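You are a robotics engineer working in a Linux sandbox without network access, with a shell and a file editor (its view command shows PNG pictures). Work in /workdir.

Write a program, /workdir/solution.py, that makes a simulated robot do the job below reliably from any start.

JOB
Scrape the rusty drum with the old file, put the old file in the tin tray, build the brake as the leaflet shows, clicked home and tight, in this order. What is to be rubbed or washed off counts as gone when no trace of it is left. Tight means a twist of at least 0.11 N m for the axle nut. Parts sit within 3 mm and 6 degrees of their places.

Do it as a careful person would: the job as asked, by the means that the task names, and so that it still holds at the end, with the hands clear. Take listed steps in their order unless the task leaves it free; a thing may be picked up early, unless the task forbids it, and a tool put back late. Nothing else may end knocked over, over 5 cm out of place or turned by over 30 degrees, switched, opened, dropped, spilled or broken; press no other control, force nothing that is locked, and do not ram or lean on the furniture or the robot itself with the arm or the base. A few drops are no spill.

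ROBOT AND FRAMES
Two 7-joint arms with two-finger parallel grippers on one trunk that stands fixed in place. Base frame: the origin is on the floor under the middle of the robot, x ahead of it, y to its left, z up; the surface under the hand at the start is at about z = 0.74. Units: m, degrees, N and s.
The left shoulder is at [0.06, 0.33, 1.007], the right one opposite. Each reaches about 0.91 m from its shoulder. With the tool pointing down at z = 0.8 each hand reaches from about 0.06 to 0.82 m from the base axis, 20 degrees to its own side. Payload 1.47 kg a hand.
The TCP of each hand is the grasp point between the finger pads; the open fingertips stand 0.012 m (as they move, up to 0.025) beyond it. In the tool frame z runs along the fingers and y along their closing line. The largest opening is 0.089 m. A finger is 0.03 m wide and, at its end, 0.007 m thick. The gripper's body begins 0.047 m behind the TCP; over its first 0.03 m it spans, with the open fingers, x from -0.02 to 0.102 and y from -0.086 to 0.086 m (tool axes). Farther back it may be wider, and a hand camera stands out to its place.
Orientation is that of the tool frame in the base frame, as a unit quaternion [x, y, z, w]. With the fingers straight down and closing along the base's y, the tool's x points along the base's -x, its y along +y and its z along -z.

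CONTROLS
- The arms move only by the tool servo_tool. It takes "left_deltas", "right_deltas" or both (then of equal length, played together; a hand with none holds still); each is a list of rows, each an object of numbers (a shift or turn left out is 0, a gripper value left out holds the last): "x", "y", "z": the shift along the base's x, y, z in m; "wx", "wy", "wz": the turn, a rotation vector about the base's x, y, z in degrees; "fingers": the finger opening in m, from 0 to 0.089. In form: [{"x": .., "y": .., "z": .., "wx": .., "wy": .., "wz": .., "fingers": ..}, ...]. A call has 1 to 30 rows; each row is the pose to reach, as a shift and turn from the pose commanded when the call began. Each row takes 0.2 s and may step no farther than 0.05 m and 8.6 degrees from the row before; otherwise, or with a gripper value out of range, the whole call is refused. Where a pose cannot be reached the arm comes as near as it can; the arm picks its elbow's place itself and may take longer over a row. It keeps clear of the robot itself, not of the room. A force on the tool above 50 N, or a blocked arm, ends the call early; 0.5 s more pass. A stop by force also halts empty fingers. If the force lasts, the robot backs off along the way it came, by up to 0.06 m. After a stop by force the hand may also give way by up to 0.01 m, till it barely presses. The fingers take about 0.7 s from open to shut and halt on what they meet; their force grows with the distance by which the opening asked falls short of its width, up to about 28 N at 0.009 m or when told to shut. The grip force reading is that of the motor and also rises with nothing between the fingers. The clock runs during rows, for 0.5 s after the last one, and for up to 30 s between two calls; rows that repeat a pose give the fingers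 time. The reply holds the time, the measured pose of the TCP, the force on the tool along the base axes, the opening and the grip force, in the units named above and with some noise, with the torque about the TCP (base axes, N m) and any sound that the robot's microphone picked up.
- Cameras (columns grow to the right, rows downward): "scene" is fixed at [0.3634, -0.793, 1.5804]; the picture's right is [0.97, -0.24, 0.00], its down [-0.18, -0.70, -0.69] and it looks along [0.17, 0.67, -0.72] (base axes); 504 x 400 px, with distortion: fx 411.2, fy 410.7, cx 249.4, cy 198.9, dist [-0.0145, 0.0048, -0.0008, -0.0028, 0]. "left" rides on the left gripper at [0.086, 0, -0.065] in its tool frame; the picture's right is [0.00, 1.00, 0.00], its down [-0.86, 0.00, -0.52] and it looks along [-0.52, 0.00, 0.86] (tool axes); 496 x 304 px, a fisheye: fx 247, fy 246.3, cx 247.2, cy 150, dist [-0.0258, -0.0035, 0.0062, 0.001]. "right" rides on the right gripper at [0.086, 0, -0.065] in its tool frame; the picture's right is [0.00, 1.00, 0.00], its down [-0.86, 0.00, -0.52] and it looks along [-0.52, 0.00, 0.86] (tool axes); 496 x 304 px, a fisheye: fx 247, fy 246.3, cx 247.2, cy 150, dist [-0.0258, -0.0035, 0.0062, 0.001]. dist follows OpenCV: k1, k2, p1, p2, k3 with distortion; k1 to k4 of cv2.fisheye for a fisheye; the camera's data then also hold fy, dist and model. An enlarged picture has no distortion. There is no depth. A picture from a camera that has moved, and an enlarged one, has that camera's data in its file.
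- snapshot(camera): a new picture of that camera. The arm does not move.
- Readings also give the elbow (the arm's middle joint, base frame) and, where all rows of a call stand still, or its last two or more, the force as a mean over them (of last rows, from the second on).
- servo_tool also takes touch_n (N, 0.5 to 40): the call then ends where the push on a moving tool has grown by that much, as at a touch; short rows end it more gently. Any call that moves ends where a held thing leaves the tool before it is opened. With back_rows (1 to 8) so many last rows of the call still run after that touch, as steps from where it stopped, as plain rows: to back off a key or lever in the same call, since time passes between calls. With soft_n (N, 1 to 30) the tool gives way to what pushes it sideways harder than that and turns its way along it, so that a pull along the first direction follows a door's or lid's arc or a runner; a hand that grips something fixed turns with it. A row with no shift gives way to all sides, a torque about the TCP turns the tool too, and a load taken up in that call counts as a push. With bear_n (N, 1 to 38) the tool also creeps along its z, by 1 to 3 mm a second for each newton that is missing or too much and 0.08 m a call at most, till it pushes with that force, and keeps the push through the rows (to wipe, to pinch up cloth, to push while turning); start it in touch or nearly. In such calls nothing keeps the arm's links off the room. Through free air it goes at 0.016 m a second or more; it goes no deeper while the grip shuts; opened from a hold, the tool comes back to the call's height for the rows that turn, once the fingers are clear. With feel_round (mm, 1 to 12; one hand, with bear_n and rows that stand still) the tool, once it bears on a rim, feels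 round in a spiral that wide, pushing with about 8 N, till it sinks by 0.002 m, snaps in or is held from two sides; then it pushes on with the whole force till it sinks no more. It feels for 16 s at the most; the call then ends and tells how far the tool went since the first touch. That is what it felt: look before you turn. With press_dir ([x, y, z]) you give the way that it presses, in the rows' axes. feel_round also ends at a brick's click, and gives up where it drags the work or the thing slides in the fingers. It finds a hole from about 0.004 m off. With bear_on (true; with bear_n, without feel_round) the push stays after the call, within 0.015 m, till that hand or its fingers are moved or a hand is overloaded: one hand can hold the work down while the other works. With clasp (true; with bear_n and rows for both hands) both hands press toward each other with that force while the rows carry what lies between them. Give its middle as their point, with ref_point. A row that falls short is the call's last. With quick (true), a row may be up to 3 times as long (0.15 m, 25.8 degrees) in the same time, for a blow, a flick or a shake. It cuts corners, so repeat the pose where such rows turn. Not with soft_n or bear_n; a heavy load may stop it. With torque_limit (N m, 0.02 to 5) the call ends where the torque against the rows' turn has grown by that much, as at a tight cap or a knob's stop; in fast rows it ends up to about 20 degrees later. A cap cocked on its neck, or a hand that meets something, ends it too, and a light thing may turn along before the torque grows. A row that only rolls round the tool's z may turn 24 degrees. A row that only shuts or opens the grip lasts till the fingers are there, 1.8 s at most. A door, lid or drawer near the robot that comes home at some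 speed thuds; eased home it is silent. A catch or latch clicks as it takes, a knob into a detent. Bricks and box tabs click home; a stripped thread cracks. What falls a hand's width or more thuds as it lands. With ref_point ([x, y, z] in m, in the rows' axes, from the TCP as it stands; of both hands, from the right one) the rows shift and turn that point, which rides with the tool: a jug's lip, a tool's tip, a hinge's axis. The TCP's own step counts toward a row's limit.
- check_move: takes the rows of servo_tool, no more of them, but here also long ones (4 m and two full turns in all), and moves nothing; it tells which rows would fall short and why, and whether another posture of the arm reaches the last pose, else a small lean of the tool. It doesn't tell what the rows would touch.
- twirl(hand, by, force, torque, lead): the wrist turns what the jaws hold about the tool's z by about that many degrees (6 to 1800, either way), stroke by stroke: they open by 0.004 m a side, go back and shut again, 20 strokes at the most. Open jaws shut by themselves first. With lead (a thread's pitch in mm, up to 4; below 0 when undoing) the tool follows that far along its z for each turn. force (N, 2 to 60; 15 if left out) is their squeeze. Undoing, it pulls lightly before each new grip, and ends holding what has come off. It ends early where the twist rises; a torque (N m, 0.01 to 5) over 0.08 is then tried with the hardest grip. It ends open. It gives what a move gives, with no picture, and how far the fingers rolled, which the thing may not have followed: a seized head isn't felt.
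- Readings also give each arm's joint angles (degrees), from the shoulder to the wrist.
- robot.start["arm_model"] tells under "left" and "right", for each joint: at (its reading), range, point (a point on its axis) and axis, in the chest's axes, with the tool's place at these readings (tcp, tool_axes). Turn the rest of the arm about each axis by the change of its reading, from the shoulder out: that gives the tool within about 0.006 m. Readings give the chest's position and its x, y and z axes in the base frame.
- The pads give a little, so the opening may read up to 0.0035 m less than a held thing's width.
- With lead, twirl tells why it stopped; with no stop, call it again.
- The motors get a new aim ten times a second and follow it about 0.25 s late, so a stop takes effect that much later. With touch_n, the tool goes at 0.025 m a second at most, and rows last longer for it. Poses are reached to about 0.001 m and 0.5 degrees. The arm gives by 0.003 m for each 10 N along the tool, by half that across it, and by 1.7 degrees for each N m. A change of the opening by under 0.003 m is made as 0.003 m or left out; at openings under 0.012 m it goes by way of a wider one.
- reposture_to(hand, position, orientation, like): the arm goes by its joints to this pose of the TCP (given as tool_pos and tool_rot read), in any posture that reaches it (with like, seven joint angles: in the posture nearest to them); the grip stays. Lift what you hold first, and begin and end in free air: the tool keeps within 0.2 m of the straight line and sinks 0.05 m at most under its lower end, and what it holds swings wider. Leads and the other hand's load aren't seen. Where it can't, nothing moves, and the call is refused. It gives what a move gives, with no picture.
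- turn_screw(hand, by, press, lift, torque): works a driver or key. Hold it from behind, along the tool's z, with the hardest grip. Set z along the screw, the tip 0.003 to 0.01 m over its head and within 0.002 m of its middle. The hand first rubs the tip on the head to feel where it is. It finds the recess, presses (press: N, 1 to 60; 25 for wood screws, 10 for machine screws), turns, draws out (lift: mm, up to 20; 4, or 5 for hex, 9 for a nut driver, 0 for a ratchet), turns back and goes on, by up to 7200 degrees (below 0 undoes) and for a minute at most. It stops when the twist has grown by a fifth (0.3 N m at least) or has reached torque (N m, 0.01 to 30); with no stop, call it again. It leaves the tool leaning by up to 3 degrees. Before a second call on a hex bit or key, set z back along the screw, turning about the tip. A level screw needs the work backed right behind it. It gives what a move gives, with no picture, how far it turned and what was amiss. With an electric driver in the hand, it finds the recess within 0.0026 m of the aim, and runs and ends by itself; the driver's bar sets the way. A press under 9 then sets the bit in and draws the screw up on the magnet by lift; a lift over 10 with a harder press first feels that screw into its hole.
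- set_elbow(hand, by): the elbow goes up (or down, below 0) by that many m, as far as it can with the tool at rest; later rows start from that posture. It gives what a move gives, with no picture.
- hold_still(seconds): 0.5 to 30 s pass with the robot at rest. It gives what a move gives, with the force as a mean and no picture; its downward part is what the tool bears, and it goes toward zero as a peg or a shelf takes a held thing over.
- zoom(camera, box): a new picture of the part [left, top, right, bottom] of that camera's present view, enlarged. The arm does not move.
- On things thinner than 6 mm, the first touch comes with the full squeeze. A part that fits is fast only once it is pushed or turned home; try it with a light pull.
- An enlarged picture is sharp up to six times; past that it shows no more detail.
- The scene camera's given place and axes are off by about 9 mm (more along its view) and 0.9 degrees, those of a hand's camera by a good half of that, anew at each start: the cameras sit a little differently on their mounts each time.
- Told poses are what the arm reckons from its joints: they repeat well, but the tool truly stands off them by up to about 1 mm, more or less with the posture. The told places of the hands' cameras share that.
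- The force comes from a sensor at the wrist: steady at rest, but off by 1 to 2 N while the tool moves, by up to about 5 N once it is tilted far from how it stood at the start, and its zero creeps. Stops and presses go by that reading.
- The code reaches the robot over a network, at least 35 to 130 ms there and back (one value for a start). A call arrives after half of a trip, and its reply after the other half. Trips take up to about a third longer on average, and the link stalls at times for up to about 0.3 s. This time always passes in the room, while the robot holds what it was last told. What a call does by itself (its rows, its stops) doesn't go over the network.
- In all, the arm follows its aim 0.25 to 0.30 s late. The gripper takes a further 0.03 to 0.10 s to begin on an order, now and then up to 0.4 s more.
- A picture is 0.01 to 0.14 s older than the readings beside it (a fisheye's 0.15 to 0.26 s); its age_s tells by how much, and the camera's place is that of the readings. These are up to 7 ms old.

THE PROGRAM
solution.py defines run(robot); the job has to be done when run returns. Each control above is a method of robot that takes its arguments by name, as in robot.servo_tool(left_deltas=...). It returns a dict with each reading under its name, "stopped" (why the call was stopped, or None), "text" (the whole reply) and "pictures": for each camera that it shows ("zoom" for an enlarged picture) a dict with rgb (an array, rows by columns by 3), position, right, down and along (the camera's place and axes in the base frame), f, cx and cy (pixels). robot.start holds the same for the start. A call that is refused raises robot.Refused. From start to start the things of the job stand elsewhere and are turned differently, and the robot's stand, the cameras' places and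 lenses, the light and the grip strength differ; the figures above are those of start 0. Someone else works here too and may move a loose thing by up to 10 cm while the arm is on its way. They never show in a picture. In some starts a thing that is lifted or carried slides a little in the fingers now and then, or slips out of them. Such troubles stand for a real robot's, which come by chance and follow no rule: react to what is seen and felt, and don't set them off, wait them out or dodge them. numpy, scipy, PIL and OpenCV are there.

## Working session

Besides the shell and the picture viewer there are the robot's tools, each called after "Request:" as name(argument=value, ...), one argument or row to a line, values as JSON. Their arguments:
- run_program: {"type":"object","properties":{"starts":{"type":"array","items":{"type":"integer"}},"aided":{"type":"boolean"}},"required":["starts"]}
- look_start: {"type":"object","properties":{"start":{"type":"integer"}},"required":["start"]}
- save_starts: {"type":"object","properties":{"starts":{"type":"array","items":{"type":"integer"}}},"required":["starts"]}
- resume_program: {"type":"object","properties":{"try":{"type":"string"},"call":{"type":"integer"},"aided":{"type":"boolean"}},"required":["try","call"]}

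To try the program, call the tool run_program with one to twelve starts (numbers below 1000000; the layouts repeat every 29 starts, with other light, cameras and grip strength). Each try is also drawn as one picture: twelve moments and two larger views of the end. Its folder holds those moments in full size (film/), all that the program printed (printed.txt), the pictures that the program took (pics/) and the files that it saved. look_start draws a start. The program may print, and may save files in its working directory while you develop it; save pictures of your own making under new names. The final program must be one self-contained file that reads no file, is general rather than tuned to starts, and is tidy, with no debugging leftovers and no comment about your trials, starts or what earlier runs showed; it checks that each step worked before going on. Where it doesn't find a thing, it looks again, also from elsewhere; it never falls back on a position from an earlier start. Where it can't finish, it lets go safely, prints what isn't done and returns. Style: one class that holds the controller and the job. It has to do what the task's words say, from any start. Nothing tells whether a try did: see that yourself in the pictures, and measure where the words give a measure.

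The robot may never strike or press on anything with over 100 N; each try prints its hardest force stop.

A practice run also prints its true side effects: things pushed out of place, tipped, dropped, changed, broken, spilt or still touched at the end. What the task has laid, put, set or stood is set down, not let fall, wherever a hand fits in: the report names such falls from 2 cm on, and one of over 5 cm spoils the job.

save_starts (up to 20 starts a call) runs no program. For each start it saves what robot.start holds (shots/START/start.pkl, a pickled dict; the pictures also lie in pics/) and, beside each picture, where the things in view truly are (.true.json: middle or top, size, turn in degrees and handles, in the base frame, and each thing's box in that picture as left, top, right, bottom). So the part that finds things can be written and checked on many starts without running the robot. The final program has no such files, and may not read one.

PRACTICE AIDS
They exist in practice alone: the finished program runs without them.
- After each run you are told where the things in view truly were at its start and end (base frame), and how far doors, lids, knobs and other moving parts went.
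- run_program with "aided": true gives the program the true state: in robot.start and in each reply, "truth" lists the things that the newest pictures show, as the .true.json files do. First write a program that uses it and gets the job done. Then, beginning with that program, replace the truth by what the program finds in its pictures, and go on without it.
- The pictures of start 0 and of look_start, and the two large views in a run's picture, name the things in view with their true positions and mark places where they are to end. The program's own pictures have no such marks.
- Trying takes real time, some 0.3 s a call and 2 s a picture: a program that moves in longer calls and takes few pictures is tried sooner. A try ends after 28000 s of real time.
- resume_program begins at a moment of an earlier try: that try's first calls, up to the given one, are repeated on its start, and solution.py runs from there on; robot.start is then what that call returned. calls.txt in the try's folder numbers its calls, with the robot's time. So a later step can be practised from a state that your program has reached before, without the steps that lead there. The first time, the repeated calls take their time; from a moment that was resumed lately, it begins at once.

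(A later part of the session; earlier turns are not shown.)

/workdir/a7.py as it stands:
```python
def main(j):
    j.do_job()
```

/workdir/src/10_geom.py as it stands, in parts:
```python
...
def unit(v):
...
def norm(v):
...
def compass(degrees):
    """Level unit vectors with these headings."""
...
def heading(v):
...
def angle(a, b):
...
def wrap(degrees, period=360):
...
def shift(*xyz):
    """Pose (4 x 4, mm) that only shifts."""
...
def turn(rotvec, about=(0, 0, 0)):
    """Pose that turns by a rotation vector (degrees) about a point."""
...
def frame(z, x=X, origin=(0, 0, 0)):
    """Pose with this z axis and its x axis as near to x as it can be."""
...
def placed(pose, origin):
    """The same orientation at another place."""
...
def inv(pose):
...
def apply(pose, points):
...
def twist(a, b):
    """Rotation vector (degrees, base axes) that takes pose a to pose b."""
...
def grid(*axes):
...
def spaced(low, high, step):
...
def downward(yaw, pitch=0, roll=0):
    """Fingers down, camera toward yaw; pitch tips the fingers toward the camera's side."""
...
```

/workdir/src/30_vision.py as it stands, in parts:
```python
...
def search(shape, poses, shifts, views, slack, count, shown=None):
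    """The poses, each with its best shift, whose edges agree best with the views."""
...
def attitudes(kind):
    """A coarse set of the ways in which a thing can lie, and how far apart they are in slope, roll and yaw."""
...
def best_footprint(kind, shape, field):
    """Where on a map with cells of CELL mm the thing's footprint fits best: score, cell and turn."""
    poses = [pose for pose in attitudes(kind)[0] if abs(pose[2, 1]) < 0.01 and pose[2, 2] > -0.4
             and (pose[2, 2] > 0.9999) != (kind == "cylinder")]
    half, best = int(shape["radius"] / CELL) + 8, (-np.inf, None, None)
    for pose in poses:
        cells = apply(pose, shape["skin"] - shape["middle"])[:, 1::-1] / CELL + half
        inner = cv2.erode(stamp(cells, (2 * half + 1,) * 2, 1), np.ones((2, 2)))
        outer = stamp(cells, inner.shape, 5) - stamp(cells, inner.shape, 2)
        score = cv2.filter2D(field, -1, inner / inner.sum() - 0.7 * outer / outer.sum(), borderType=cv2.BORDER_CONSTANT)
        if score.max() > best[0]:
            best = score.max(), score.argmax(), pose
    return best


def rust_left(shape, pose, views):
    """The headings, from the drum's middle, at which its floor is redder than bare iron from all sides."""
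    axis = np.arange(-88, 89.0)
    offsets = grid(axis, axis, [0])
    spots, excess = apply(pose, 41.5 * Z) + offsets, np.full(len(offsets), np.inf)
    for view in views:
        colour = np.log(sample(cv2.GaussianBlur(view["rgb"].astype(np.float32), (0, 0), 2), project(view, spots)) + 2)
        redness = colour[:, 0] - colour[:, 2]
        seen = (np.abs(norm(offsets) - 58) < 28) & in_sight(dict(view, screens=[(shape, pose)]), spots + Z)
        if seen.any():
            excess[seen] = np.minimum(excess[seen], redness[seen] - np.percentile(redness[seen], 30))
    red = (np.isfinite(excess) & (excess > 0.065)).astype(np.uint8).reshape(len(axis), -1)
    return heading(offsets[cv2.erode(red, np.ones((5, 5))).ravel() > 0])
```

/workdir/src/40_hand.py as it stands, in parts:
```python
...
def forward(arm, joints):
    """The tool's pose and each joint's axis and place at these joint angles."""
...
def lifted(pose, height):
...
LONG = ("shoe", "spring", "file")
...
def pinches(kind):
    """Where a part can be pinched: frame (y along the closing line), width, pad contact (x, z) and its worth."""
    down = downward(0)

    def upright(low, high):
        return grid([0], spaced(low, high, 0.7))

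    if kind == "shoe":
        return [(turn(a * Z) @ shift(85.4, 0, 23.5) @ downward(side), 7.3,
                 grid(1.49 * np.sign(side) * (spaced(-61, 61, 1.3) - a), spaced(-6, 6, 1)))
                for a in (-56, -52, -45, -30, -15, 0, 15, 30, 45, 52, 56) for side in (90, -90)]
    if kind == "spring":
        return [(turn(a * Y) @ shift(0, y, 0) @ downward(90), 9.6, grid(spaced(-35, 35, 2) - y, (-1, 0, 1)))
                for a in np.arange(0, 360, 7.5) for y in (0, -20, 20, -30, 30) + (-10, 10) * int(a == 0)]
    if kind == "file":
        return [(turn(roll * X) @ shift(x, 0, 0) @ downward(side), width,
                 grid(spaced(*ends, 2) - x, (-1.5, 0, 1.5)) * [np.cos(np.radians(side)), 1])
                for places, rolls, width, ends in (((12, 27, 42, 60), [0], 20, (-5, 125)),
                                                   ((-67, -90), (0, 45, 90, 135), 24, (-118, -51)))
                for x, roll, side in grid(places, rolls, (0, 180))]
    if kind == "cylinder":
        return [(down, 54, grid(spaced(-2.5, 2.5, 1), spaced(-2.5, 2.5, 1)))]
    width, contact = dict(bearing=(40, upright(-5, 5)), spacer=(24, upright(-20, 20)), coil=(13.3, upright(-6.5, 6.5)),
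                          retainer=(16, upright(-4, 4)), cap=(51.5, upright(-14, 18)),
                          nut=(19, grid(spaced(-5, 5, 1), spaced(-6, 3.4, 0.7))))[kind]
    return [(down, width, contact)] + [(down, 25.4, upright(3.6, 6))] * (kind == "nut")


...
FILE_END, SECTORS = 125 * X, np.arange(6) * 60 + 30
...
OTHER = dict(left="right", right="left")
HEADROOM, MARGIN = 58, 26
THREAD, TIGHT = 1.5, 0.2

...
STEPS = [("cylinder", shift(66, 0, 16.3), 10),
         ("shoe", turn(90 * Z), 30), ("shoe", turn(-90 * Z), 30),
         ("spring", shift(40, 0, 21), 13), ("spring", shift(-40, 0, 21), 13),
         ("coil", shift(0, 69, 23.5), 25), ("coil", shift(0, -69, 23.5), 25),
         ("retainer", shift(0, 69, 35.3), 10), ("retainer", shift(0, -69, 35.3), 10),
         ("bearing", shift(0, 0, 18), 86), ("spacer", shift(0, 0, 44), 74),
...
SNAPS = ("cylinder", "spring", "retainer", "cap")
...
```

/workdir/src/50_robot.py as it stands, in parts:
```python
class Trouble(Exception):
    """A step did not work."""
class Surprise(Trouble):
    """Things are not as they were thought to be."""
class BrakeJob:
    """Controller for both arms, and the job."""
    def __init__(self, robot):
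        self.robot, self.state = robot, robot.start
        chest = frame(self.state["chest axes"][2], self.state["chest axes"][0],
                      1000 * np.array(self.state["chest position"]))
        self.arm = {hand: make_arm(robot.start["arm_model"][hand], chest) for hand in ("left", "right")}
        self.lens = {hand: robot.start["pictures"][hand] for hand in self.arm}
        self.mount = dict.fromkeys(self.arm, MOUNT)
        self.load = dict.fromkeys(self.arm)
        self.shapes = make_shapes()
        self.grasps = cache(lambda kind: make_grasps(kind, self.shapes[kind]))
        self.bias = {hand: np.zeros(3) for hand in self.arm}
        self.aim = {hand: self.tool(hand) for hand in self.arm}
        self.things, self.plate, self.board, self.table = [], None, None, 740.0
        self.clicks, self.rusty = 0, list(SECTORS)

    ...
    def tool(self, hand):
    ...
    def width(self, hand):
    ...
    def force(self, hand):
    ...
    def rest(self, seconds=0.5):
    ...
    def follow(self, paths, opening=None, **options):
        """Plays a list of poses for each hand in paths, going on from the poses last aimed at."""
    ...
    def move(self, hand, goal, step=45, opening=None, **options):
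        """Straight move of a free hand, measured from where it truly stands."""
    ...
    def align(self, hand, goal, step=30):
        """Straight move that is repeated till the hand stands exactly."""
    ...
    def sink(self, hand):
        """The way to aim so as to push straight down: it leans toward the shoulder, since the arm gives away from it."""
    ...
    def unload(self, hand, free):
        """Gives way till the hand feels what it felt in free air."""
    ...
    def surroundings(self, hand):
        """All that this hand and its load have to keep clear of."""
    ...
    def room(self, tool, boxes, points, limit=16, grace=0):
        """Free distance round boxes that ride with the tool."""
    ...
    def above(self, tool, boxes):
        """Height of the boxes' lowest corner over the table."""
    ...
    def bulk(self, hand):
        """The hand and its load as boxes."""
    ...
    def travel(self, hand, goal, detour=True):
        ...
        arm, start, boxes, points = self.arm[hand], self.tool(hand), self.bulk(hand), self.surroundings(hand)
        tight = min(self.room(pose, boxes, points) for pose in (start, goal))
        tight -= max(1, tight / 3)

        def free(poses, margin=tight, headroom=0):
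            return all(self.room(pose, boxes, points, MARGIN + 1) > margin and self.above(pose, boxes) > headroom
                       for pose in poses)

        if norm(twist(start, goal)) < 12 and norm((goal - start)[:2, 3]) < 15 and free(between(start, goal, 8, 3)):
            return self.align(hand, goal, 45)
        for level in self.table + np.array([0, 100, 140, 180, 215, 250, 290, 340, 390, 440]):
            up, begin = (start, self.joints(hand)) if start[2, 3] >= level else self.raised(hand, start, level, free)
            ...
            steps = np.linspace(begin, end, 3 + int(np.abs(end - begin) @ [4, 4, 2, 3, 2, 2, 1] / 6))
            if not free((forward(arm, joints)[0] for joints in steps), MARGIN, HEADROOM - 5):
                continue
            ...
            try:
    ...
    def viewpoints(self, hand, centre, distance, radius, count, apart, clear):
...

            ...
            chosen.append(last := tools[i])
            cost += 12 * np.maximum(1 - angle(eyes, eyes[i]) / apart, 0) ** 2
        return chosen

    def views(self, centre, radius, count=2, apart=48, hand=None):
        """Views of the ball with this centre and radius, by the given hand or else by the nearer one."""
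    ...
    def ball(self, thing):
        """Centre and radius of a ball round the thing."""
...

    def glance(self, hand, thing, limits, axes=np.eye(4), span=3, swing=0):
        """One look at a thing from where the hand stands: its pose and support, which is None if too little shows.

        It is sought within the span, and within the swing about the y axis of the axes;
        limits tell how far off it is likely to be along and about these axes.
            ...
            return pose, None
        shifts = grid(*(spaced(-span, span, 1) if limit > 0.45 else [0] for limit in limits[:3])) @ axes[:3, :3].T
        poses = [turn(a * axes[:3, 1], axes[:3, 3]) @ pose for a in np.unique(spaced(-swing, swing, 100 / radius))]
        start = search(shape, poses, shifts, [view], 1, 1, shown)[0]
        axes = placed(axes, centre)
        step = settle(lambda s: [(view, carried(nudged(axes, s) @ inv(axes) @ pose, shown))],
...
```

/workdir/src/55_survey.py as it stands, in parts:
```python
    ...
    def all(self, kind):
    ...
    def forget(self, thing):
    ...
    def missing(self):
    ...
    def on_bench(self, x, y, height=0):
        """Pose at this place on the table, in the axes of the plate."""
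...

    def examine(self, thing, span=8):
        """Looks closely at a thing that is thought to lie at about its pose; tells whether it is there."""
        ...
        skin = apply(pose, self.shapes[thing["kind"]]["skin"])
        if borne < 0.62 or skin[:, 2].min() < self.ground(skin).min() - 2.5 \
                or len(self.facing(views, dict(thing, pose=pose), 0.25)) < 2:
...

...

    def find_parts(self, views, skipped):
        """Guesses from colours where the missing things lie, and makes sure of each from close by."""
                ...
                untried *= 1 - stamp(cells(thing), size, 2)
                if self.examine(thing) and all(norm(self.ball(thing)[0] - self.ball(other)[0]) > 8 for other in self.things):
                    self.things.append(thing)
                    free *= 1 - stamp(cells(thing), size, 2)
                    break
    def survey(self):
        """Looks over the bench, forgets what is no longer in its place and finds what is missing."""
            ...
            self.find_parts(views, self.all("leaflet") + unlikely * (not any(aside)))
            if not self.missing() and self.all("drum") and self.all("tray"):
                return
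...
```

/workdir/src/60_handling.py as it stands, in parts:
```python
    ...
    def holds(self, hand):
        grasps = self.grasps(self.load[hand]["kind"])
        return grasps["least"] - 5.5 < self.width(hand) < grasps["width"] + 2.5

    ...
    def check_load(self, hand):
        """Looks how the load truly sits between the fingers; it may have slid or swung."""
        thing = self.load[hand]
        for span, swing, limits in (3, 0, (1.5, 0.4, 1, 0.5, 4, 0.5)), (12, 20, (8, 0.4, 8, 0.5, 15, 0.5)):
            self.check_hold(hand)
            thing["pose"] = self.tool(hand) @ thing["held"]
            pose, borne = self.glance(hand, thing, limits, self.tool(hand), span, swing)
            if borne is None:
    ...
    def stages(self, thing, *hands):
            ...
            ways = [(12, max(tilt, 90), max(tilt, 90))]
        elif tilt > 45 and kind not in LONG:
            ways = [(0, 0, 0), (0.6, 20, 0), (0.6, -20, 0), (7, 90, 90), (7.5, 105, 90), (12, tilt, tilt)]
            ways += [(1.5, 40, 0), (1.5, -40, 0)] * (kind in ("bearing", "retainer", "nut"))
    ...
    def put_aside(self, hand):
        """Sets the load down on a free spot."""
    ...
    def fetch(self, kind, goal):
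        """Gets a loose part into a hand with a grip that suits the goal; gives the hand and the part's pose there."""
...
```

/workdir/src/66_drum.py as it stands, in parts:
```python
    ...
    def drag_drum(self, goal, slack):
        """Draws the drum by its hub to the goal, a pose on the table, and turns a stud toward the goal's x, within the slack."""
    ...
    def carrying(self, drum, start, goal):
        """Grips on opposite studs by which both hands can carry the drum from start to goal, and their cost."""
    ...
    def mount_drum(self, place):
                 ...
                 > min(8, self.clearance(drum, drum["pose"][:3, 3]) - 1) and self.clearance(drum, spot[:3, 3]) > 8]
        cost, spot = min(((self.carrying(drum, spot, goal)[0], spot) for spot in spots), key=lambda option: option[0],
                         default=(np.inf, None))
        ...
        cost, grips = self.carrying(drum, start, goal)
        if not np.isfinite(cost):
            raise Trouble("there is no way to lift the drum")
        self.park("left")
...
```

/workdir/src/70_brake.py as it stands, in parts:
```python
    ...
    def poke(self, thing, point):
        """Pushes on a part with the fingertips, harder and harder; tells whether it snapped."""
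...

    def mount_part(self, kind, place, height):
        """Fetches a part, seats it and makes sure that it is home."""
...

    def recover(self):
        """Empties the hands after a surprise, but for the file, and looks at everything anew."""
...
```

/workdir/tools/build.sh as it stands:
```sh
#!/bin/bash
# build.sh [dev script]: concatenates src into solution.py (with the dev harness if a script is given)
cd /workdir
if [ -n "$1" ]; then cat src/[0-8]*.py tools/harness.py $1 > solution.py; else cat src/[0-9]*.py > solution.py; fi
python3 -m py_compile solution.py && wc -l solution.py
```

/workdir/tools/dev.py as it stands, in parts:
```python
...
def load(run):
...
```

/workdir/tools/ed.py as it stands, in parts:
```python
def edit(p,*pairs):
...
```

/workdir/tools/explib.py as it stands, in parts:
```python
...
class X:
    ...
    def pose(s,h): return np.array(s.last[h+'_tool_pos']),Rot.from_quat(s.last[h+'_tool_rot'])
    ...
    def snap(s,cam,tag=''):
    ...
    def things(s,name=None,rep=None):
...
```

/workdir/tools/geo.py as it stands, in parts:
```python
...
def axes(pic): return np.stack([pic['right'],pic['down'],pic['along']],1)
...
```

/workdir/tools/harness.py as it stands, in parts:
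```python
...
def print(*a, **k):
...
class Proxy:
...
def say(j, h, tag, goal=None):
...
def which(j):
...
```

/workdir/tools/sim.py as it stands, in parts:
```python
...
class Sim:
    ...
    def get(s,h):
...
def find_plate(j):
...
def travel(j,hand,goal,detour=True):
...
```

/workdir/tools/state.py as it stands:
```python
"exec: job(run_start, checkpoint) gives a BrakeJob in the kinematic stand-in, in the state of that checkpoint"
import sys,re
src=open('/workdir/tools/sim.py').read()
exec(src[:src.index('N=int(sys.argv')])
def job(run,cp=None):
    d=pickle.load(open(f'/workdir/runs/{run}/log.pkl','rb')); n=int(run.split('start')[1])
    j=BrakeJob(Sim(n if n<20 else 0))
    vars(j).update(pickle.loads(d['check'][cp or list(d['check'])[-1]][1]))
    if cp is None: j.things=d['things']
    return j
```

View /workdir/view/a.png

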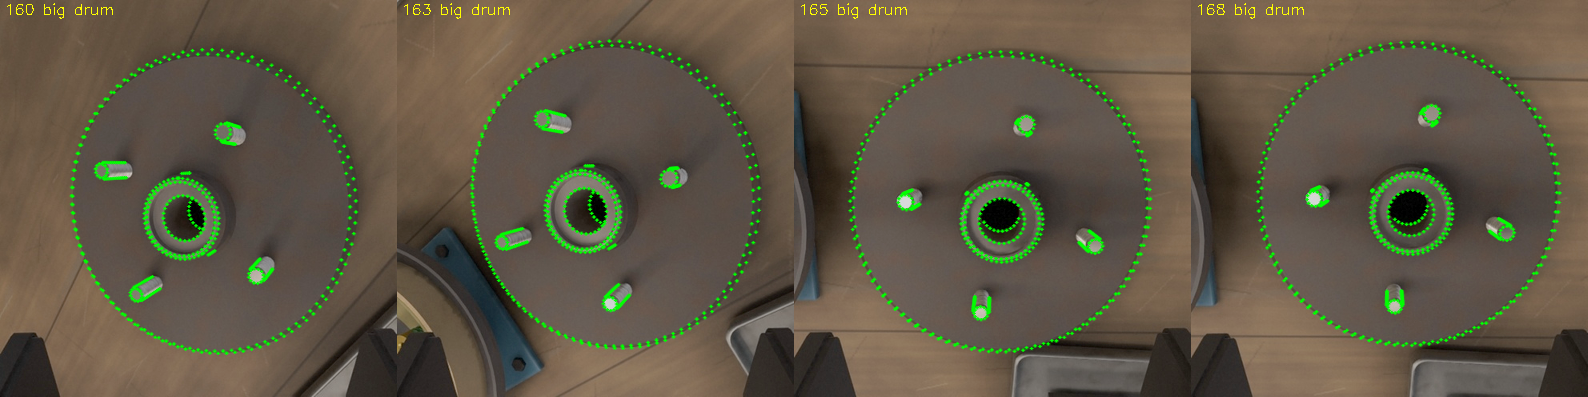

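```bash
cd /workdir; cat tools/sim.py | cut -c1-220; cat > m39.py <<'E'
exec(open('/workdir/tools/state.py').read())
j=job('040_start18','17nut'); nut=j.all('nut')[0]; print(j.ball(nut)[0]-j.plate[:3,3])
goal=j.plate@shift(0,0,82)
hand,place=j.fetch('nut',goal); print(hand)
boxes,points=j.bulk(hand),j.surroundings(hand); s=j.tool(hand)
print([round(j.room(lifted(s,h),boxes,points),1) for h in range(0,140,10)])
g=lifted(place@inv(nut['held']),30); print([round(j.room(lifted(g,h),boxes,points),1) for h in range(0,100,10)])
j.travel(hand,g)
E
python3 m39.py 2>&1 | tail -8
```

```text
"kinematic stand-in for the robot: catches coding and planning errors before a real try"
import sys, os, pickle, numpy as np
from scipy.spatial.transform import Rotation
g={'__name__':'sol','SIMMED':1}; exec(compile(open('/workdir/solution.py').read(),'/workdir/solution.py','exec'),g); globals().update({k:v for k,v in g.items() if not k.startswith('__')})
class Sim:
    class Refused(Exception): pass
    def __init__(s,n):
        s.start=pickle.load(open(f'/workdir/shots/{n}/start.pkl','rb')); s.st={k:v for k,v in s.start.items() if k not in('pictures','arm_model')}; s.st['text']=''
        sys.path.insert(0,'/workdir/tools'); from truth import truth; s.start['truth']=s.st['truth']=truth(n)
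        s.arm={h:make_arm(s.start['arm_model'][h],shift(0,0,1007)) for h in('left','right')}
    def get(s,h):
        T=shift(1000*np.array(s.st[h+'_tool_pos'])); T[:3,:3]=Rotation.from_quat(s.st[h+'_tool_rot']).as_matrix(); return T
    def put(s,h,T):
        s.st[h+'_tool_pos']=(T[:3,3]/1000).tolist(); s.st[h+'_tool_rot']=Rotation.from_matrix(T[:3,:3]).as_quat().tolist(); q=posture(s.arm[h],T,0)
        if q is None: print('SIM: unreachable',h,T[:3,3])
        else: s.st[h+'_joint angles']=q.tolist()
    def servo_tool(s,**kw):
        for h in s.arm:
            rows=kw.get(h+'_deltas')
            if rows:
                assert len(rows)<=30; T=s.get(h); last=T
                for r in rows:
                    N=placed(turn([r.get(k,0) for k in('wx','wy','wz')])@T,T[:3,3]+1000*np.array([r.get(k,0) for k in 'xyz']))
                    assert norm((N-last)[:3,3])<50 and norm(twist(last,N))<8.6,'row too long'; last=N
                    if 'fingers' in r: s.st[h+'_grip_width']=r['fingers']
                s.put(h,last); s.st['time']+=0.2*len(rows)+0.5
        return dict(s.st)
    def reposture_to(s,hand,position,orientation,like):
        T=shift(1000*np.array(position)); T[:3,:3]=Rotation.from_quat(orientation).as_matrix(); s.put(hand,T); s.st['time']+=3; return dict(s.st)
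    def hold_still(s,seconds): s.st['time']+=seconds; return dict(s.st)
    def twirl(s,**kw): return dict(s.st)
    def check_move(s,**kw): return dict(s.st)
    def zoom(s,camera,box): return dict(pictures=dict(zoom=dict(rgb=np.zeros((496,496,3),np.uint8),f=800,cx=248,cy=248)))

N=int(sys.argv[1]) if len(sys.argv)>1 else 0
KIND={'axle nut':'nut','bearing spacer':'spacer','grease cap':'cap','hold-down spring':'coil','new brake shoe':'shoe','return spring':'spring','spring retainer':'retainer','wheel bearing':'bearing','wheel cylinder':'cyli
PL=pickle.load(open('/workdir/plates.pkl','rb'))
def find_plate(j):
    rng=np.random.default_rng(N); j.plate=shift(*PL[N][0],800); j.table=740.
    j.things=[dict(kind='plate',pose=j.plate,fixed=True),dict(kind='block',pose=j.on_bench(-196,-59),fixed=True),dict(kind='board',pose=j.on_bench(-20,385),fixed=True),dict(kind='leaflet',pose=j.on_bench(*PL[N][1][:2])@t
    j.board=j.things[2]['pose']
    for t in j.robot.truth:
        k=KIND.get(t['name'])
        if not k: continue
        c=1000*np.array(t.get('centre',t.get('top'))); R=turn(t['yaw']*Z); up=c[2]-j.ground(c[None])[0]
        if k=='drum': R=R@turn(45*Z)@turn(180*X)
        if k in('spring','cylinder'): R=R@turn(90*Z)@turn((rng.choice([90,-90]) if k=='spring' else 0 if up>12.5 and rng.random()<.7 else rng.choice([86,-86,150]))*Y)
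        if k in('nut','cap') and 'ODD' in os.environ: R=R@turn(rng.choice([0,180])*X)
        if k=='spacer' and up<15 or k=='coil' and 'ODD' in os.environ and rng.random()<.5 or k=='cap' and up>22: R=R@turn(90*Y)
        sk=apply(R,j.shapes[k]['skin']); lo,hi=j.shapes[k]['skin'].min(0),j.shapes[k]['skin'].max(0)
        p=c-apply(R,(lo+hi)/2); p[2]=(j.ground(c[None])[0] if k not in('file','drum','tray','shoe') else 740)-sk[:,2].min(); j.things.append(dict(kind=k,pose=placed(R,p)))
    for k in j.missing(): j.things.append(dict(kind=k,pose=j.on_bench(rng.uniform(0,100),rng.uniform(540,600),-j.shapes[k]['skin'][:,2].min())))
BrakeJob.find_plate=find_plate; BrakeJob.survey=lambda j:None
BrakeJob.check_carried=lambda j,d:None
BrakeJob.glance=lambda j,h,t,*a,**k:(t['pose'],0.9)
def examine(j,t,*a):
    n=len(j.views(j.ball(t)[0],max(42,j.ball(t)[1]+14)))
    if n<2: print('SIM: few views',t['kind'],n)
    return True
BrakeJob.examine=examine
def examine_big(j,k,r,s):
    n=len(j.views(j.ball(j.all(k)[0])[0],r,2,30,'right'))
    if n<2: print('SIM: few views',k,n)
    return j.all(k)[0]
BrakeJob.examine_big=examine_big
BrakeJob.rusty_sectors=lambda j,d:print('rust views',len(j.views(apply(d['pose'],41.5*Z),95,3,22,'right'))) or []
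W=[0]
def pre(name,f):
    old=getattr(BrakeJob,name)
    def new(j,*a,**k): f(j,*a,**k); return old(j,*a,**k)
    setattr(BrakeJob,name,new)
pre('close_on',lambda j,h,t,*a:W.__setitem__(0,j.grasps(t['kind'])['width'])); pre('grab',lambda j,h,d,g,w,*a:W.__setitem__(0,w)); pre('poke',lambda j,*a:W.__setitem__(0,0))
_f=BrakeJob.fingers; BrakeJob.fingers=lambda j,h,o:_f(j,h,o or W[0])
def press(j,h,f,*a,**k): j.clicks+=f>=20
BrakeJob.press=press; _s=Sim.twirl; Sim.twirl=lambda s,**k:dict(s.st,stopped="torque",**{k["hand"]+"_grip_width":0.029})
_m=BrakeJob.move; BrakeJob.move=lambda j,h,goal,*a,**k:_m(j,h,lifted(goal,14) if k.get('touch_n')==2 and j.load[h] and j.load[h]['kind']=='file' else goal,*a,**k)
_w=BrakeJob.swing
_t=BrakeJob.travel
def travel(j,hand,goal,detour=True):
    try: return _t(j,hand,goal,detour)
    except Trouble:
        if not detour:
            arm,boxes,points=j.arm[hand],j.bulk(hand),j.surroundings(hand); print('DEBUG goal',goal[:3,3],goal[:3,2],'room',j.room(goal,boxes,points),'above',j.above(goal,boxes))
            for level in j.table+np.array([0,100,140,180,215,250,290,340]):
                down,end=j.raised(hand,goal,level,lambda p:True)
                if down is None: print(level,'unreachable'); continue
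                steps=np.linspace(j.joints(hand),end,30); P=[forward(arm,q)[0] for q in steps]
                print(level,(down-goal)[:3,3],'down %.0f'%min(j.room(p,boxes,points,30) for p in between(down,goal,8)),'way',[round(j.room(p,boxes,points,60)) for p in P[::-3]],'above %.0f'%min(j.above(p,boxes) for p in 
        raise
BrakeJob.travel=travel
import os; os.chdir('/tmp'); t0=time.time(); run(Sim(N)); print('cpu %.0f'%(time.time()-t0))
                                           ~~~~~^^^^^^^^^^^^^^^^^^^^^^
  File "/workdir/solution.py", line 2262, in <lambda>
    tap('picture', lambda j, r, first, *a, **k: keep(j, r, 'view')); tap('glance', _glance); tap('examine', _examine)
                                                ~~~~^^^^^^^^^^^^^^
  File "/workdir/solution.py", line 2232, in keep
    LOG.append(dict(view={k: view[k] for k in ('pose', 'f', 'c', 'hand', 'tool', 'fingers')}, jpg=cv2.imencode('.jpg', view['rgb'], [cv2.IMWRITE_JPEG_QUALITY, 96])[1], tag=tag, n=j.robot.n, tools={h: j.tool(h) for h in j.arm}, widths={h: j.width(h) for h in j.arm}, **more)); return view
                                                                                                                                                                                   ^^^^^^^^^
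AttributeError: 'Sim' object has no attribute 'n'
```

```bash
cd /workdir; cat tools/ed.py; cat > /tmp/p1.py <<'E'
exec(open('/workdir/tools/ed.py').read())
edit('src/30_vision.py',
 ("redness = colour[:, 0] - colour[:, 2]","redness = colour[:, 0] - colour[:, 1]"),
 ("(excess > 0.065)","(excess > 0.043)"),
 ("""    poses = [pose for pose in attitudes(kind)[0] if abs(pose[2, 1]) < 0.01 and pose[2, 2] > -0.4
             and (pose[2, 2] > 0.9999) != (kind == "cylinder")]
""","""    poses = [pose for pose in attitudes(kind)[0] if abs(pose[2, 1]) < 0.01 and pose[2, 2] > -0.4
             and ((pose[2, 2] > 0.9999) != (kind == "cylinder") or kind in ("shoe", "spacer") and pose[2, 0] < -0.9999)]
"""))
edit('src/40_hand.py',
 ("""        return [(turn(a * Z) @ shift(85.4, 0, 23.5) @ downward(side), 7.3,
                 grid(1.49 * np.sign(side) * (spaced(-61, 61, 1.3) - a), spaced(-6, 6, 1)))
                for a in (-56, -52, -45, -30, -15, 0, 15, 30, 45, 52, 56) for side in (90, -90)]
""","""        rim = [(turn(a * Z) @ shift(85.4, 0, 23.5) @ downward(side), 7.3,
                grid(1.49 * np.sign(side) * (spaced(-61, 61, 1.3) - a), spaced(-6, 6, 1)))
               for a in (-56, -52, -45, -30, -15, 0, 15, 30, 45, 52, 56) for side in (90, -90)]
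        return rim + [(turn(a * Z) @ frame(X, side, (68, 0, 15)), 3.6, grid(spaced(-40, 40, 2), spaced(-11, 11, 1)))
                      for a in (-20, 0, 20) for side in (Y, -Y)]
"""))
edit('src/50_robot.py',
 ("""            cost += 12 * np.maximum(1 - angle(eyes, eyes[i]) / apart, 0) ** 2
""","""            alike = np.maximum(1 - angle(eyes, eyes[i]) / apart, 0)
            cost += np.where(alike > 0.7, np.inf, 12 * alike ** 2)
"""),
 ("def glance(self, hand, thing, limits, axes=np.eye(4), span=3, swing=0):","def glance(self, hand, thing, limits, axes=np.eye(4), span=3, swings=(0, 0, 0)):"),
 ("It is sought within the span, and within the swing about the y axis of the axes;","It is sought within the span, and within the swings about the axes;"),
 ("""        shifts = grid(*(spaced(-span, span, 1) if limit > 0.45 else [0] for limit in limits[:3])) @ axes[:3, :3].T
        poses = [turn(a * axes[:3, 1], axes[:3, 3]) @ pose for a in np.unique(spaced(-swing, swing, 100 / radius))]
        start = search(shape, poses, shifts, [view], 1, 1, shown)[0]
""","""        slack = max(1, span / 9)
        shifts = grid(*(spaced(-span, span, slack) if limit > 0.45 else [0] for limit in limits[:3])) @ axes[:3, :3].T
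        spins = grid(*(np.unique(spaced(-swing, swing, 150 / radius)) for swing in swings)) @ axes[:3, :3].T
        start = search(shape, [turn(spin, axes[:3, 3]) @ pose for spin in spins], shifts, [view], slack, 1, shown)[0]
"""))
edit('src/60_handling.py',
 ("""return grasps["least"] - 5.5 < self.width(hand)""","""return max(grasps["least"] - 5.5, 1.2) < self.width(hand)"""),
 ("""        for span, swing, limits in (3, 0, (1.5, 0.4, 1, 0.5, 4, 0.5)), (12, 20, (8, 0.4, 8, 0.5, 15, 0.5)):
""","""        twisted = 6 * (thing["kind"] == "shoe")
        for span, swings, limits in ((3, (0, 0, 0), (1.5, 0.4, 1, 0.5, 4, 0.5)),
                                     (12, (0, 20, twisted), (8, 0.4, 8, 0.5 + twisted / 2, 15, 0.5 + twisted))):
"""),
 ("self.tool(hand), span, swing)","self.tool(hand), span, swings)"),
 ("""        elif tilt > 45 and kind not in LONG:
""","""        elif tilt > 45 and kind == "shoe":
            ways += [(12, 90, 90)]
        elif tilt > 45 and kind != "file":
"""))
E
python3 /tmp/p1.py; grep -n 'def spaced' -A4 src/10_geom.py; grep -n 'def frame' -A8 src/10_geom.py; grep -n 'def downward' -A5 src/10_geom.py; grep -n 'def twist' -A4 src/10_geom.py;  grep -n 'def angle' -A4 src/10_geom.py; sed -n 135,183p src/20_shapes.py
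```

```text
def edit(p,*pairs):
    p='/workdir/'+p; s=open(p).read()
    for a,b in pairs:
        if isinstance(a,tuple):
            i=s.index(a[0]); k=s.index(a[1],i) if a[1] else len(s); s=s[:i]+b+s[k:]
        else:
            assert a in s,(p,a); s=s.replace(a,b)
    open(p,'w').write(s)
90:def spaced(low, high, step):
91-    return np.linspace(low, high, max(2, int(np.ceil((high - low) / step)) + 1))
92-
93-
94-def downward(yaw, pitch=0, roll=0):
50:def frame(z, x=X, origin=(0, 0, 0)):
51-    """Pose with this z axis and its x axis as near to x as it can be."""
52-    z = unit(z)
53-    y = np.cross(z, x)
54-    y = unit(y if norm(y) > 1e-6 else np.cross(z, np.roll(x, 1)))
55-    pose = shift(origin)
56-    pose[:3, :3] = np.stack([np.cross(y, z), y, z], 1)
57-    return pose
58-
94:def downward(yaw, pitch=0, roll=0):
95-    """Fingers down, camera toward yaw; pitch tips the fingers toward the camera's side."""
96-    return turn(yaw * Z) @ turn(-pitch * Y) @ turn((180 + roll) * X)
76:def twist(a, b):
77-    """Rotation vector (degrees, base axes) that takes pose a to pose b."""
78-    return Rotation.from_matrix(b[:3, :3] @ a[:3, :3].T).as_rotvec(degrees=True)
79-
80-
27:def angle(a, b):
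28-    return np.degrees(np.arccos(np.clip((unit(a) * unit(b)).sum(-1), -1, 1)))
29-
30-
31-def wrap(degrees, period=360):
    hexagon = 10.97 * compass(np.arange(7) * 60.0)
    boot = [(0, 18), (11, 18), (11, 20), (10.3, 22), (7.5, 22.5), (7, 25), (4, 25), (4, 27), (0, 27)]
    drum = join(lathe([(91.5, 0), (95, 0), (97.5, 5), (97.5, 10), (95, 10.5), (95, 42.5), (92, 45.5), (26, 45.5),
                       (26, 41.5), (89.5, 41.5), (89.5, 3)], 6, creases=[0, 1, 5, 6]),
                lathe([(26, 11), (26, 61), (23.5, 61.5), (23.5, 66.2), (22.8, 67), (21.4, 67), (20.2, 66), (20.2, 61),
                       (13.4, 61), (13.4, 21), (20.2, 21), (20.2, 12.5), (22, 11)], 3, creases=[0, 3, 5, 8, 9, 12]))
    stud = join(lathe([(0, 45.5), (4.8, 45.5), (4.8, 72), (4.1, 73), (0, 73)], 2, creases=[3]), ring(41 * Z, 6.5, 2))
    studs = join(*(moved(shift(STUD * out), stud) for out in compass(np.arange(4) * 90.0)))
    return dict(
        drum=finished(drum, studs), studs=finished(blind(drum), studs),
        bearing=finished(lathe([(8.7, -5), (9.7, -6), (19, -6), (19.95, -5), (19.95, 5), (19, 6), (9.7, 6), (8.7, 5)], 2.5),
                         *(ring(6 * s * Z, r, 2.5) for s in both for r in (12, 17))),
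        spacer=finished(lathe([(8.8, -19), (9.8, -20), (12, -20), (12, 20), (9.8, 20), (8.8, 19)], 2)),
        coil=finished(tube(3.8, 6.2, -6.2, 6.2, 1.2)),
        retainer=finished(lathe([(2.5, -3), (3.5, -4), (8, -4), (8, 4), (3.5, 4), (2.5, 3)], 1.2)),
        nut=finished(tube(6.2, 12.7, -6, -3.6, 1.8, creases=[0, 1, 2]), tube(6.2, 9.8, -3.6, 6, 1.8, creases=[3]),
                     *(line(a + z * Z, b + z * Z, 1.8) for a, b in zip(hexagon, hexagon[1:]) for z in (-3.6, 6)),
                     *(line(a - 3.6 * Z, a + 6 * Z, 1.8) for a in hexagon[1:])),
        cap=finished(lathe([(23.5, -18), (25.6, -18), (25.6, 14), (22, 18), (0, 18), (0, 15), (23.5, 13)], 3,
                           creases=[0, 1, 2, 3])),
        cylinder=finished(rod(-18 * Y, 18 * Y, 11, 2), block((-10, -13, -16), (10, 13, -8.5), 2),
                          *(moved(frame(s * Y), lathe(boot, 2, creases=[7])) for s in both)),
        spring=finished(rod(-35 * Y, 35 * Y, 4.6, 3, creases=[]),
                        *(rod((0, 38 * s, -4), (0, 55.9 * s, -4), 0.9, 1.5, creases=[]) for s in both),
                        *(rod((0, 55 * s, -4), (0, 55 * s, -13.7), 0.9, 1, creases=[]) for s in both)),
        shoe=finished(tube(83, 85, 0, 30, 5, span=61), tube(85, 89, 0, 30, 5, span=52, creases=[1, 2]),
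                      tube(57, 83, 13.2, 16.8, 5, span=61, creases=[0, 3]),
                      *(ring((x, y * s, 16.8), r, 1.5) for s in both for x, y, r in ((55, 40, 2.6), (40, 55, 3.5))),
                      ring((69, 0, 16.8), 2.6, 1.5)),
        plate=finished(lathe([(0, -4), (101.9, -4), (101.9, 7), (99.3, 7), (99.3, 0), (0, 0)], 9, creases=[1, 2, 3, 4]),
                       lathe([(0, 0), (16, 0), (16, 12), (8.4, 12), (8.4, 73.5), (5.9, 76.2), (5.9, 93), (5, 94),
                              (0, 94)], 2.5, creases=[1, 2, 5, 7]),
                       *(moved(shift(x, y * s, 0), lathe([(0, 0), (r, 0), (r, top - 0.6 * r), (0.43 * r, top), (0, top)],
                                                         2.5, creases=[3]))
                         for s in both for x, y, r, top in ((0, 69, 2, 37), (-55, 40, 3, 27))),
                       blind(block((53, -16, 0), (79, 16, 3.5), 3)), blind(block((-77, -77, -59), (77, 77, -40), 9))),
        board=finished(loop(*BOARD[:2] / 2, BOARD[2], 3),
                       *(blind(block((x - 4, y - 10, 12), (x + 4, y + 10, 22), 3))
                         for x, y in grid((-135, -85), (-5, 45)))),
        block=finished(block((-30, -15, 0), (30, 15, 10), 4)),
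        leaflet=finished(moved(turn(30 * Y), block((0, -210, 0), (1, 210, 297), 12)),
                         blind(block((50, -210, 0), (210, 210, 80), 24))),
        file=finished(moved(frame(X, Y), lathe([(0, -125), (7, -125), (12, -118), (12, -51), (9, -33), (8, -33), (8, -21),
                                                (0, -21)], 3, creases=[1, 5, 6])),
                      block((-5, -10, -2), (125, 10, 2), 5), blind(block((-21, -6, -2), (-5, 6, 2), 5))),
        tray=finished(loop(149, 44.5, 19, 6), loop(146.5, 42, 19, 6),
                      *(blind(block((x, y, 0), (x + 2 + 296 * long, y + 89 - 87 * long, 20), 6))
                        for x, y, long in ((-149, -44.5, 0), (147, -44.5, 0), (-149, -44.5, 1), (-149, 42.5, 1)))),
    )
```

```bash
cd /workdir; cat > /tmp/p2.py <<'E'
exec(open('/workdir/tools/ed.py').read())
edit('src/30_vision.py',('kind in ("shoe", "spacer") and pose[2, 0]','kind == "shoe" and pose[2, 0]'))
edit('src/50_robot.py',
 ("self.clicks, self.rusty = 0, list(SECTORS)","self.clicks, self.rusty, self.perches = 0, list(SECTORS), []"))
edit('src/55_survey.py',
 ("def examine(self, thing, span=8):","def examine(self, thing, span=8, least=0.62):"),
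 ("if borne < 0.62 or skin","if borne < least or skin"),
 ("""                if self.examine(thing) and all(norm(self.ball(thing)[0] - self.ball(other)[0]) > 8 for other in self.things):
                    self.things.append(thing)
                    free""","""                if self.adopt(thing, max(8, shape["radius"] / 5)):
                    free"""),
 ("""    def find_parts(self, views, skipped):""","""    def adopt(self, thing, *limits):
        \"\"\"Adds a thing to the known ones if it is truly there, and is none of them.\"\"\"
        if self.examine(thing, *limits) and all(norm(self.ball(thing)[0] - self.ball(other)[0]) > 5 for other in self.things):
            self.things.append(thing)
        return self.things[-1] is thing

    def find_parts(self, views, skipped):"""),
 ("""            if not self.missing() and self.all("drum")""","""            for kind, pose in self.perches:
                if kind in self.missing():
                    self.adopt(dict(kind=kind, pose=pose), 13, 0.55)
            if not self.missing() and self.all("drum")"""))
edit('src/70_brake.py',
 (("    def mount_part(","    def recover("),'''    def sits(self, thing, goal):
        """Whether a part, as last seen, lies at this goal."""
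        middle, spins = self.shapes[thing["kind"]]["middle"], self.grasps(thing["kind"])["spins"]
        return norm(self.ball(thing)[0] - apply(goal, middle)) < 3.5 \\
            and min(norm(twist(goal @ spin, thing["pose"])) for spin in spins) < 13

    def bring(self, kind, goal, height):
        """Fetches a part, seats it and looks how it lies there, unless it was heard to snap."""
        hand, goal = self.fetch(kind, goal)
        thing, clicks = self.load[hand], self.clicks
        if not any((self.screw if kind == "nut" else self.seat)(hand, goal, height) for _ in range(2)):
            raise Surprise("the " + kind + " does not go in")
        thing.update(pose=goal, doubtful=False, snapped=self.clicks > clicks and kind in SNAPS)
        if not thing["snapped"]:
            pose, borne = self.glance(hand, thing, (1, 1, 1, 1, 1, 1))
            if borne is None or borne > 0.45:
                thing["pose"] = pose
            elif not self.examine(thing, 15, 0.55):
                self.forget(thing)
                raise Surprise("the " + kind + " did not stay in its place")
        return thing

    def mount_part(self, kind, place, height):
        """Brings a part to its place, unless one has dropped into it, and makes sure that it is home."""
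        goal = self.plate @ place
        self.perches = [(kind, lifted(goal, above)) for above in range(0, height + 1, 22)]
        ready = [thing for thing in self.all(kind) if not thing.get("fixed") and not thing.get("doubtful")
                 and kind != "nut" and self.sits(thing, goal)]
        thing = ready[0] if ready else self.bring(kind, goal, height)
        home = kind == "nut" or self.sits(thing, goal)
        if home and kind in SNAPS and not thing.get("snapped"):
            top = apply(goal, self.shapes[kind]["skin"])[:, 2].max()
            home = self.poke(thing, np.r_[goal[:2, 3], top + 1.4])
        if not home:
            thing["doubtful"] = True
            if not self.examine(thing, 15, 0.55):
                self.forget(thing)
            raise Surprise("the " + kind + " is not home")
        thing.update(pose=goal, fixed=True)

'''))
E
python3 /tmp/p2.py; python3 - <<'E'
s=open('/workdir/tools/state.py').read()
s=s.replace("exec(src[:src.index('N=int(sys.argv')])","exec(src[:src.index('import os; os.chdir')].replace('N=int(sys.argv[1]) if len(sys.argv)>1 else 0','N=0'))").replace("j=BrakeJob(Sim(n if n<20 else 0))","j=BrakeJob(Proxy(Sim(n%29 if n%29<20 else 0)))")
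open('/workdir/tools/state.py','w').write(s)
E
sed -i 's/if limit > 0.45 else \[0\] for limit in limits\[:3\])) @/if limit > 0.45 else [0] for limit in limits[:3])) @/' src/50_robot.py; tools/build.sh a7.py; python3 m39.py 2>&1 | tail -18 | cut -c1-200
```

```text
2354 solution.py
[ 28.3 114.  -53.8]
#8 t12 picked nut lean 10 right [590.2  17.9 800.5] F [0. 0. 0.] w 25.4
#23 t33 set down right [ 339.7 -480.  1066.8] F [0. 0. 0.] w 34.4
#31 t45 picked nut lean 0 right [432.3   9.7 798.1] F [0. 0. 0.] w 25.4
right
[16.0, 16.0, 16.0, 16.0, 16.0, 16.0, 16.0, 16.0, 16.0, 16.0, 16.0, 16.0, 16.0, 16.0]
[12.0, 16.0, 16.0, 16.0, 16.0, 16.0, 16.0, 16.0, 16.0, 16.0]
```

```bash
cd /workdir; cat > /tmp/p3.py <<'E'
exec(open('/workdir/tools/ed.py').read())
edit('src/50_robot.py',
 (("        def free(poses, margin=tight","        if norm(twist(start, goal)) < 12"),'''        def free(poses):
            return all(self.room(pose, boxes, points) > tight for pose in poses)

        def airy(pose):
            return self.room(pose, boxes, points, MARGIN + 1) > MARGIN and self.above(pose, boxes) > HEADROOM - 5

'''),
 ("        for level in self.table + np.array([0, 100, 140, 180, 215, 250, 290, 340, 390, 440]):",
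  "        for tight, level in grid(np.unique([tight, min(tight, 0.7)])[::-1], self.table + LEVELS):"),
 ("if not free((forward(arm, joints)[0] for joints in steps), MARGIN, HEADROOM - 5):","if not all(airy(forward(arm, joints)[0]) for joints in steps):"))
edit('src/40_hand.py',("HEADROOM, MARGIN = 58, 26\n","HEADROOM, MARGIN, LEVELS = 58, 26, np.array([0, 100, 140, 180, 215, 250, 290, 340, 390, 440])\n"))
edit('src/66_drum.py',
 (("        cost, spot = min(((self.carrying","        if not np.isfinite(cost):\n            raise Trouble(\"there is no way to lift"),'''        least, spot = min(((self.carrying(drum, spot, goal)[0], spot) for spot in spots), key=lambda option: option[0],
                          default=(np.inf, None))
        for slack in (20, 6):
            if np.isfinite(least):
                drum = self.drag_drum(spot, slack)
            yaw = heading(drum["pose"][:3, 0])
            start = drum["pose"] = drum["pose"] @ turn((wrap(yaw, 90) - yaw) * Z)
            goal = placed(start, goal[:3, 3])
            cost, grips = self.carrying(drum, start, goal)
            if cost < least + 1.5:
                break
'''))
E
python3 /tmp/p3.py; cat > m40.py <<'E'
exec(open('/workdir/tools/state.py').read())
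# rocker shoe
j=job('040_start5','6shoe'); sh=[t for t in j.all('shoe') if not t.get('fixed')][0]; print(j.ball(sh)[0],angle(sh['pose'][:3,2],Z))
t=time.time(); j.mount_part(*STEPS[2]); print(time.time()-t)
# coil by the plate
j=job('040_start3'); j.things.append(dict(kind='coil',pose=shift(685,31,746.3))); c=j.things[-1]
v=j.views(j.ball(c)[0],42); print([unit(x['pose'][:3,3]-j.ball(c)[0]) for x in v])
j.things=[t for t in j.things if t['kind']!='coil' or t is c]
t=time.time(); j.mount_part(*STEPS[5]); print(time.time()-t)
for s in (10,16,18):
    j=job('040_start%d'%s,'15mount_drum'); d=j.all('drum')[0]; goal=j.plate@shift(0,0,3)
    print(s,[round(float(j.carrying(d,p:=j.on_bench(-35,-210)@turn(a*Z),placed(p,goal[:3,3]))[0]),1) for a in (-30,-20,-10,0,10,20,30)])
E
tools/build.sh a7.py; python3 m40.py 2>&1 | grep -v '^   \[\|^ \.' | tail -38 | cut -c1-170
```

```text
2360 solution.py
[374.8 126.7 759.5] 89.7005947559489
#8 t11 picked shoe lean 7 left [376.4 125.1 808.3] F [0. 0. 0.] w 7.3
#19 t28 taken over right [ 453.8 -147.9  944. ] F [0. 0. 0.] w 7.3
#25 t36   touch right off [ 0.  0. -3.] [ 0. -0.  0.] F [0. 0. 0.] w 7.3
#25 t36   unloaded right off [ 0.  0. -3.] [ 0. -0.  0.] F [0. 0. 0.] w 7.3
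12.982517957687378
[array([-0.4,  0.3,  0.9]), array([-0.,  0.,  1.])]
#15 t20 picked coil lean 0 left [690.   39.7 795.6] F [0. 0. 0.] w 13.3
#21 t28   touch left off [ 0.  0. -3.] [ 0. -0.  0.] F [0. 0. 0.] w 13.3
#21 t28   unloaded left off [ 0.  0. -3.] [ 0. -0.  0.] F [0. 0. 0.] w 13.3
7.218950986862183
10 [3.4, 3.0, 2.5, 2.0, 1.8, 1.7, 1.6]
16 [6.4, 5.6, 5.0, 3.5, 3.1, 2.9, 2.7]
18 [3.4, 3.0, 2.5, 2.0, 1.8, 1.7, 1.6]
```

```bash
cd /workdir; cat > e14.py <<'E'
def main(j):
    j.find_plate(); j.survey(); rng = np.random.default_rng(which(j) or 0); res = []
    hand, goal = j.fetch('bearing', j.plate @ shift(0, 0, 18)); thing = j.load[hand]
    j.travel(hand, lifted(goal @ inv(thing['held']), 94))
    for n in range(6):
        j.check_load(hand); tool = goal @ inv(thing['held']); WATCH[:] = [goal]
        off = shift(0.9 * compass(rng.uniform(0, 360))); mode = 'ABC'[(n + (which(j) or 0)) % 3]
        j.align(hand, lifted(off @ tool, 86)); j.rest(); free = j.force(hand)
        short = lambda: (j.tool(hand) - tool)[2, 3]
        print('MODE', mode, off[:2, 3]); j.move(hand, lifted(off @ tool, -3), touch_n=3); steps = [round(short())]
        for radius in (2, 2, 3.5):
            if short() < 2: break
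            j.follow({hand: [j.aim[hand]] * 2}, bear_n=8, feel_round=radius, press_dir=j.sink(hand).tolist() if mode == 'B' else [0, 0, -1])
            say(j, hand, '  felt', tool); steps.append('f%.0f' % short())
            j.unload(hand, free)
            if short() < 2: break
            j.move(hand, placed(tool, np.r_[j.tool(hand)[:2, 3] if mode != 'C' else tool[:2, 3], tool[2, 3] - 3]), touch_n=5); steps.append(round(short()))
        j.unload(hand, free); res.append((mode, steps, np.round((j.tool(hand) - tool)[:2, 3], 1).tolist(), round(norm(twist(tool, j.tool(hand))), 1))); print('RES', res[-1])
        j.move(hand, placed(tool, np.r_[j.tool(hand)[:2, 3], tool[2, 3] + 94]), 10); WATCH.clear()
    j.put_aside(hand)
E
tools/build.sh e14.py
```

```text
2378 solution.py
```

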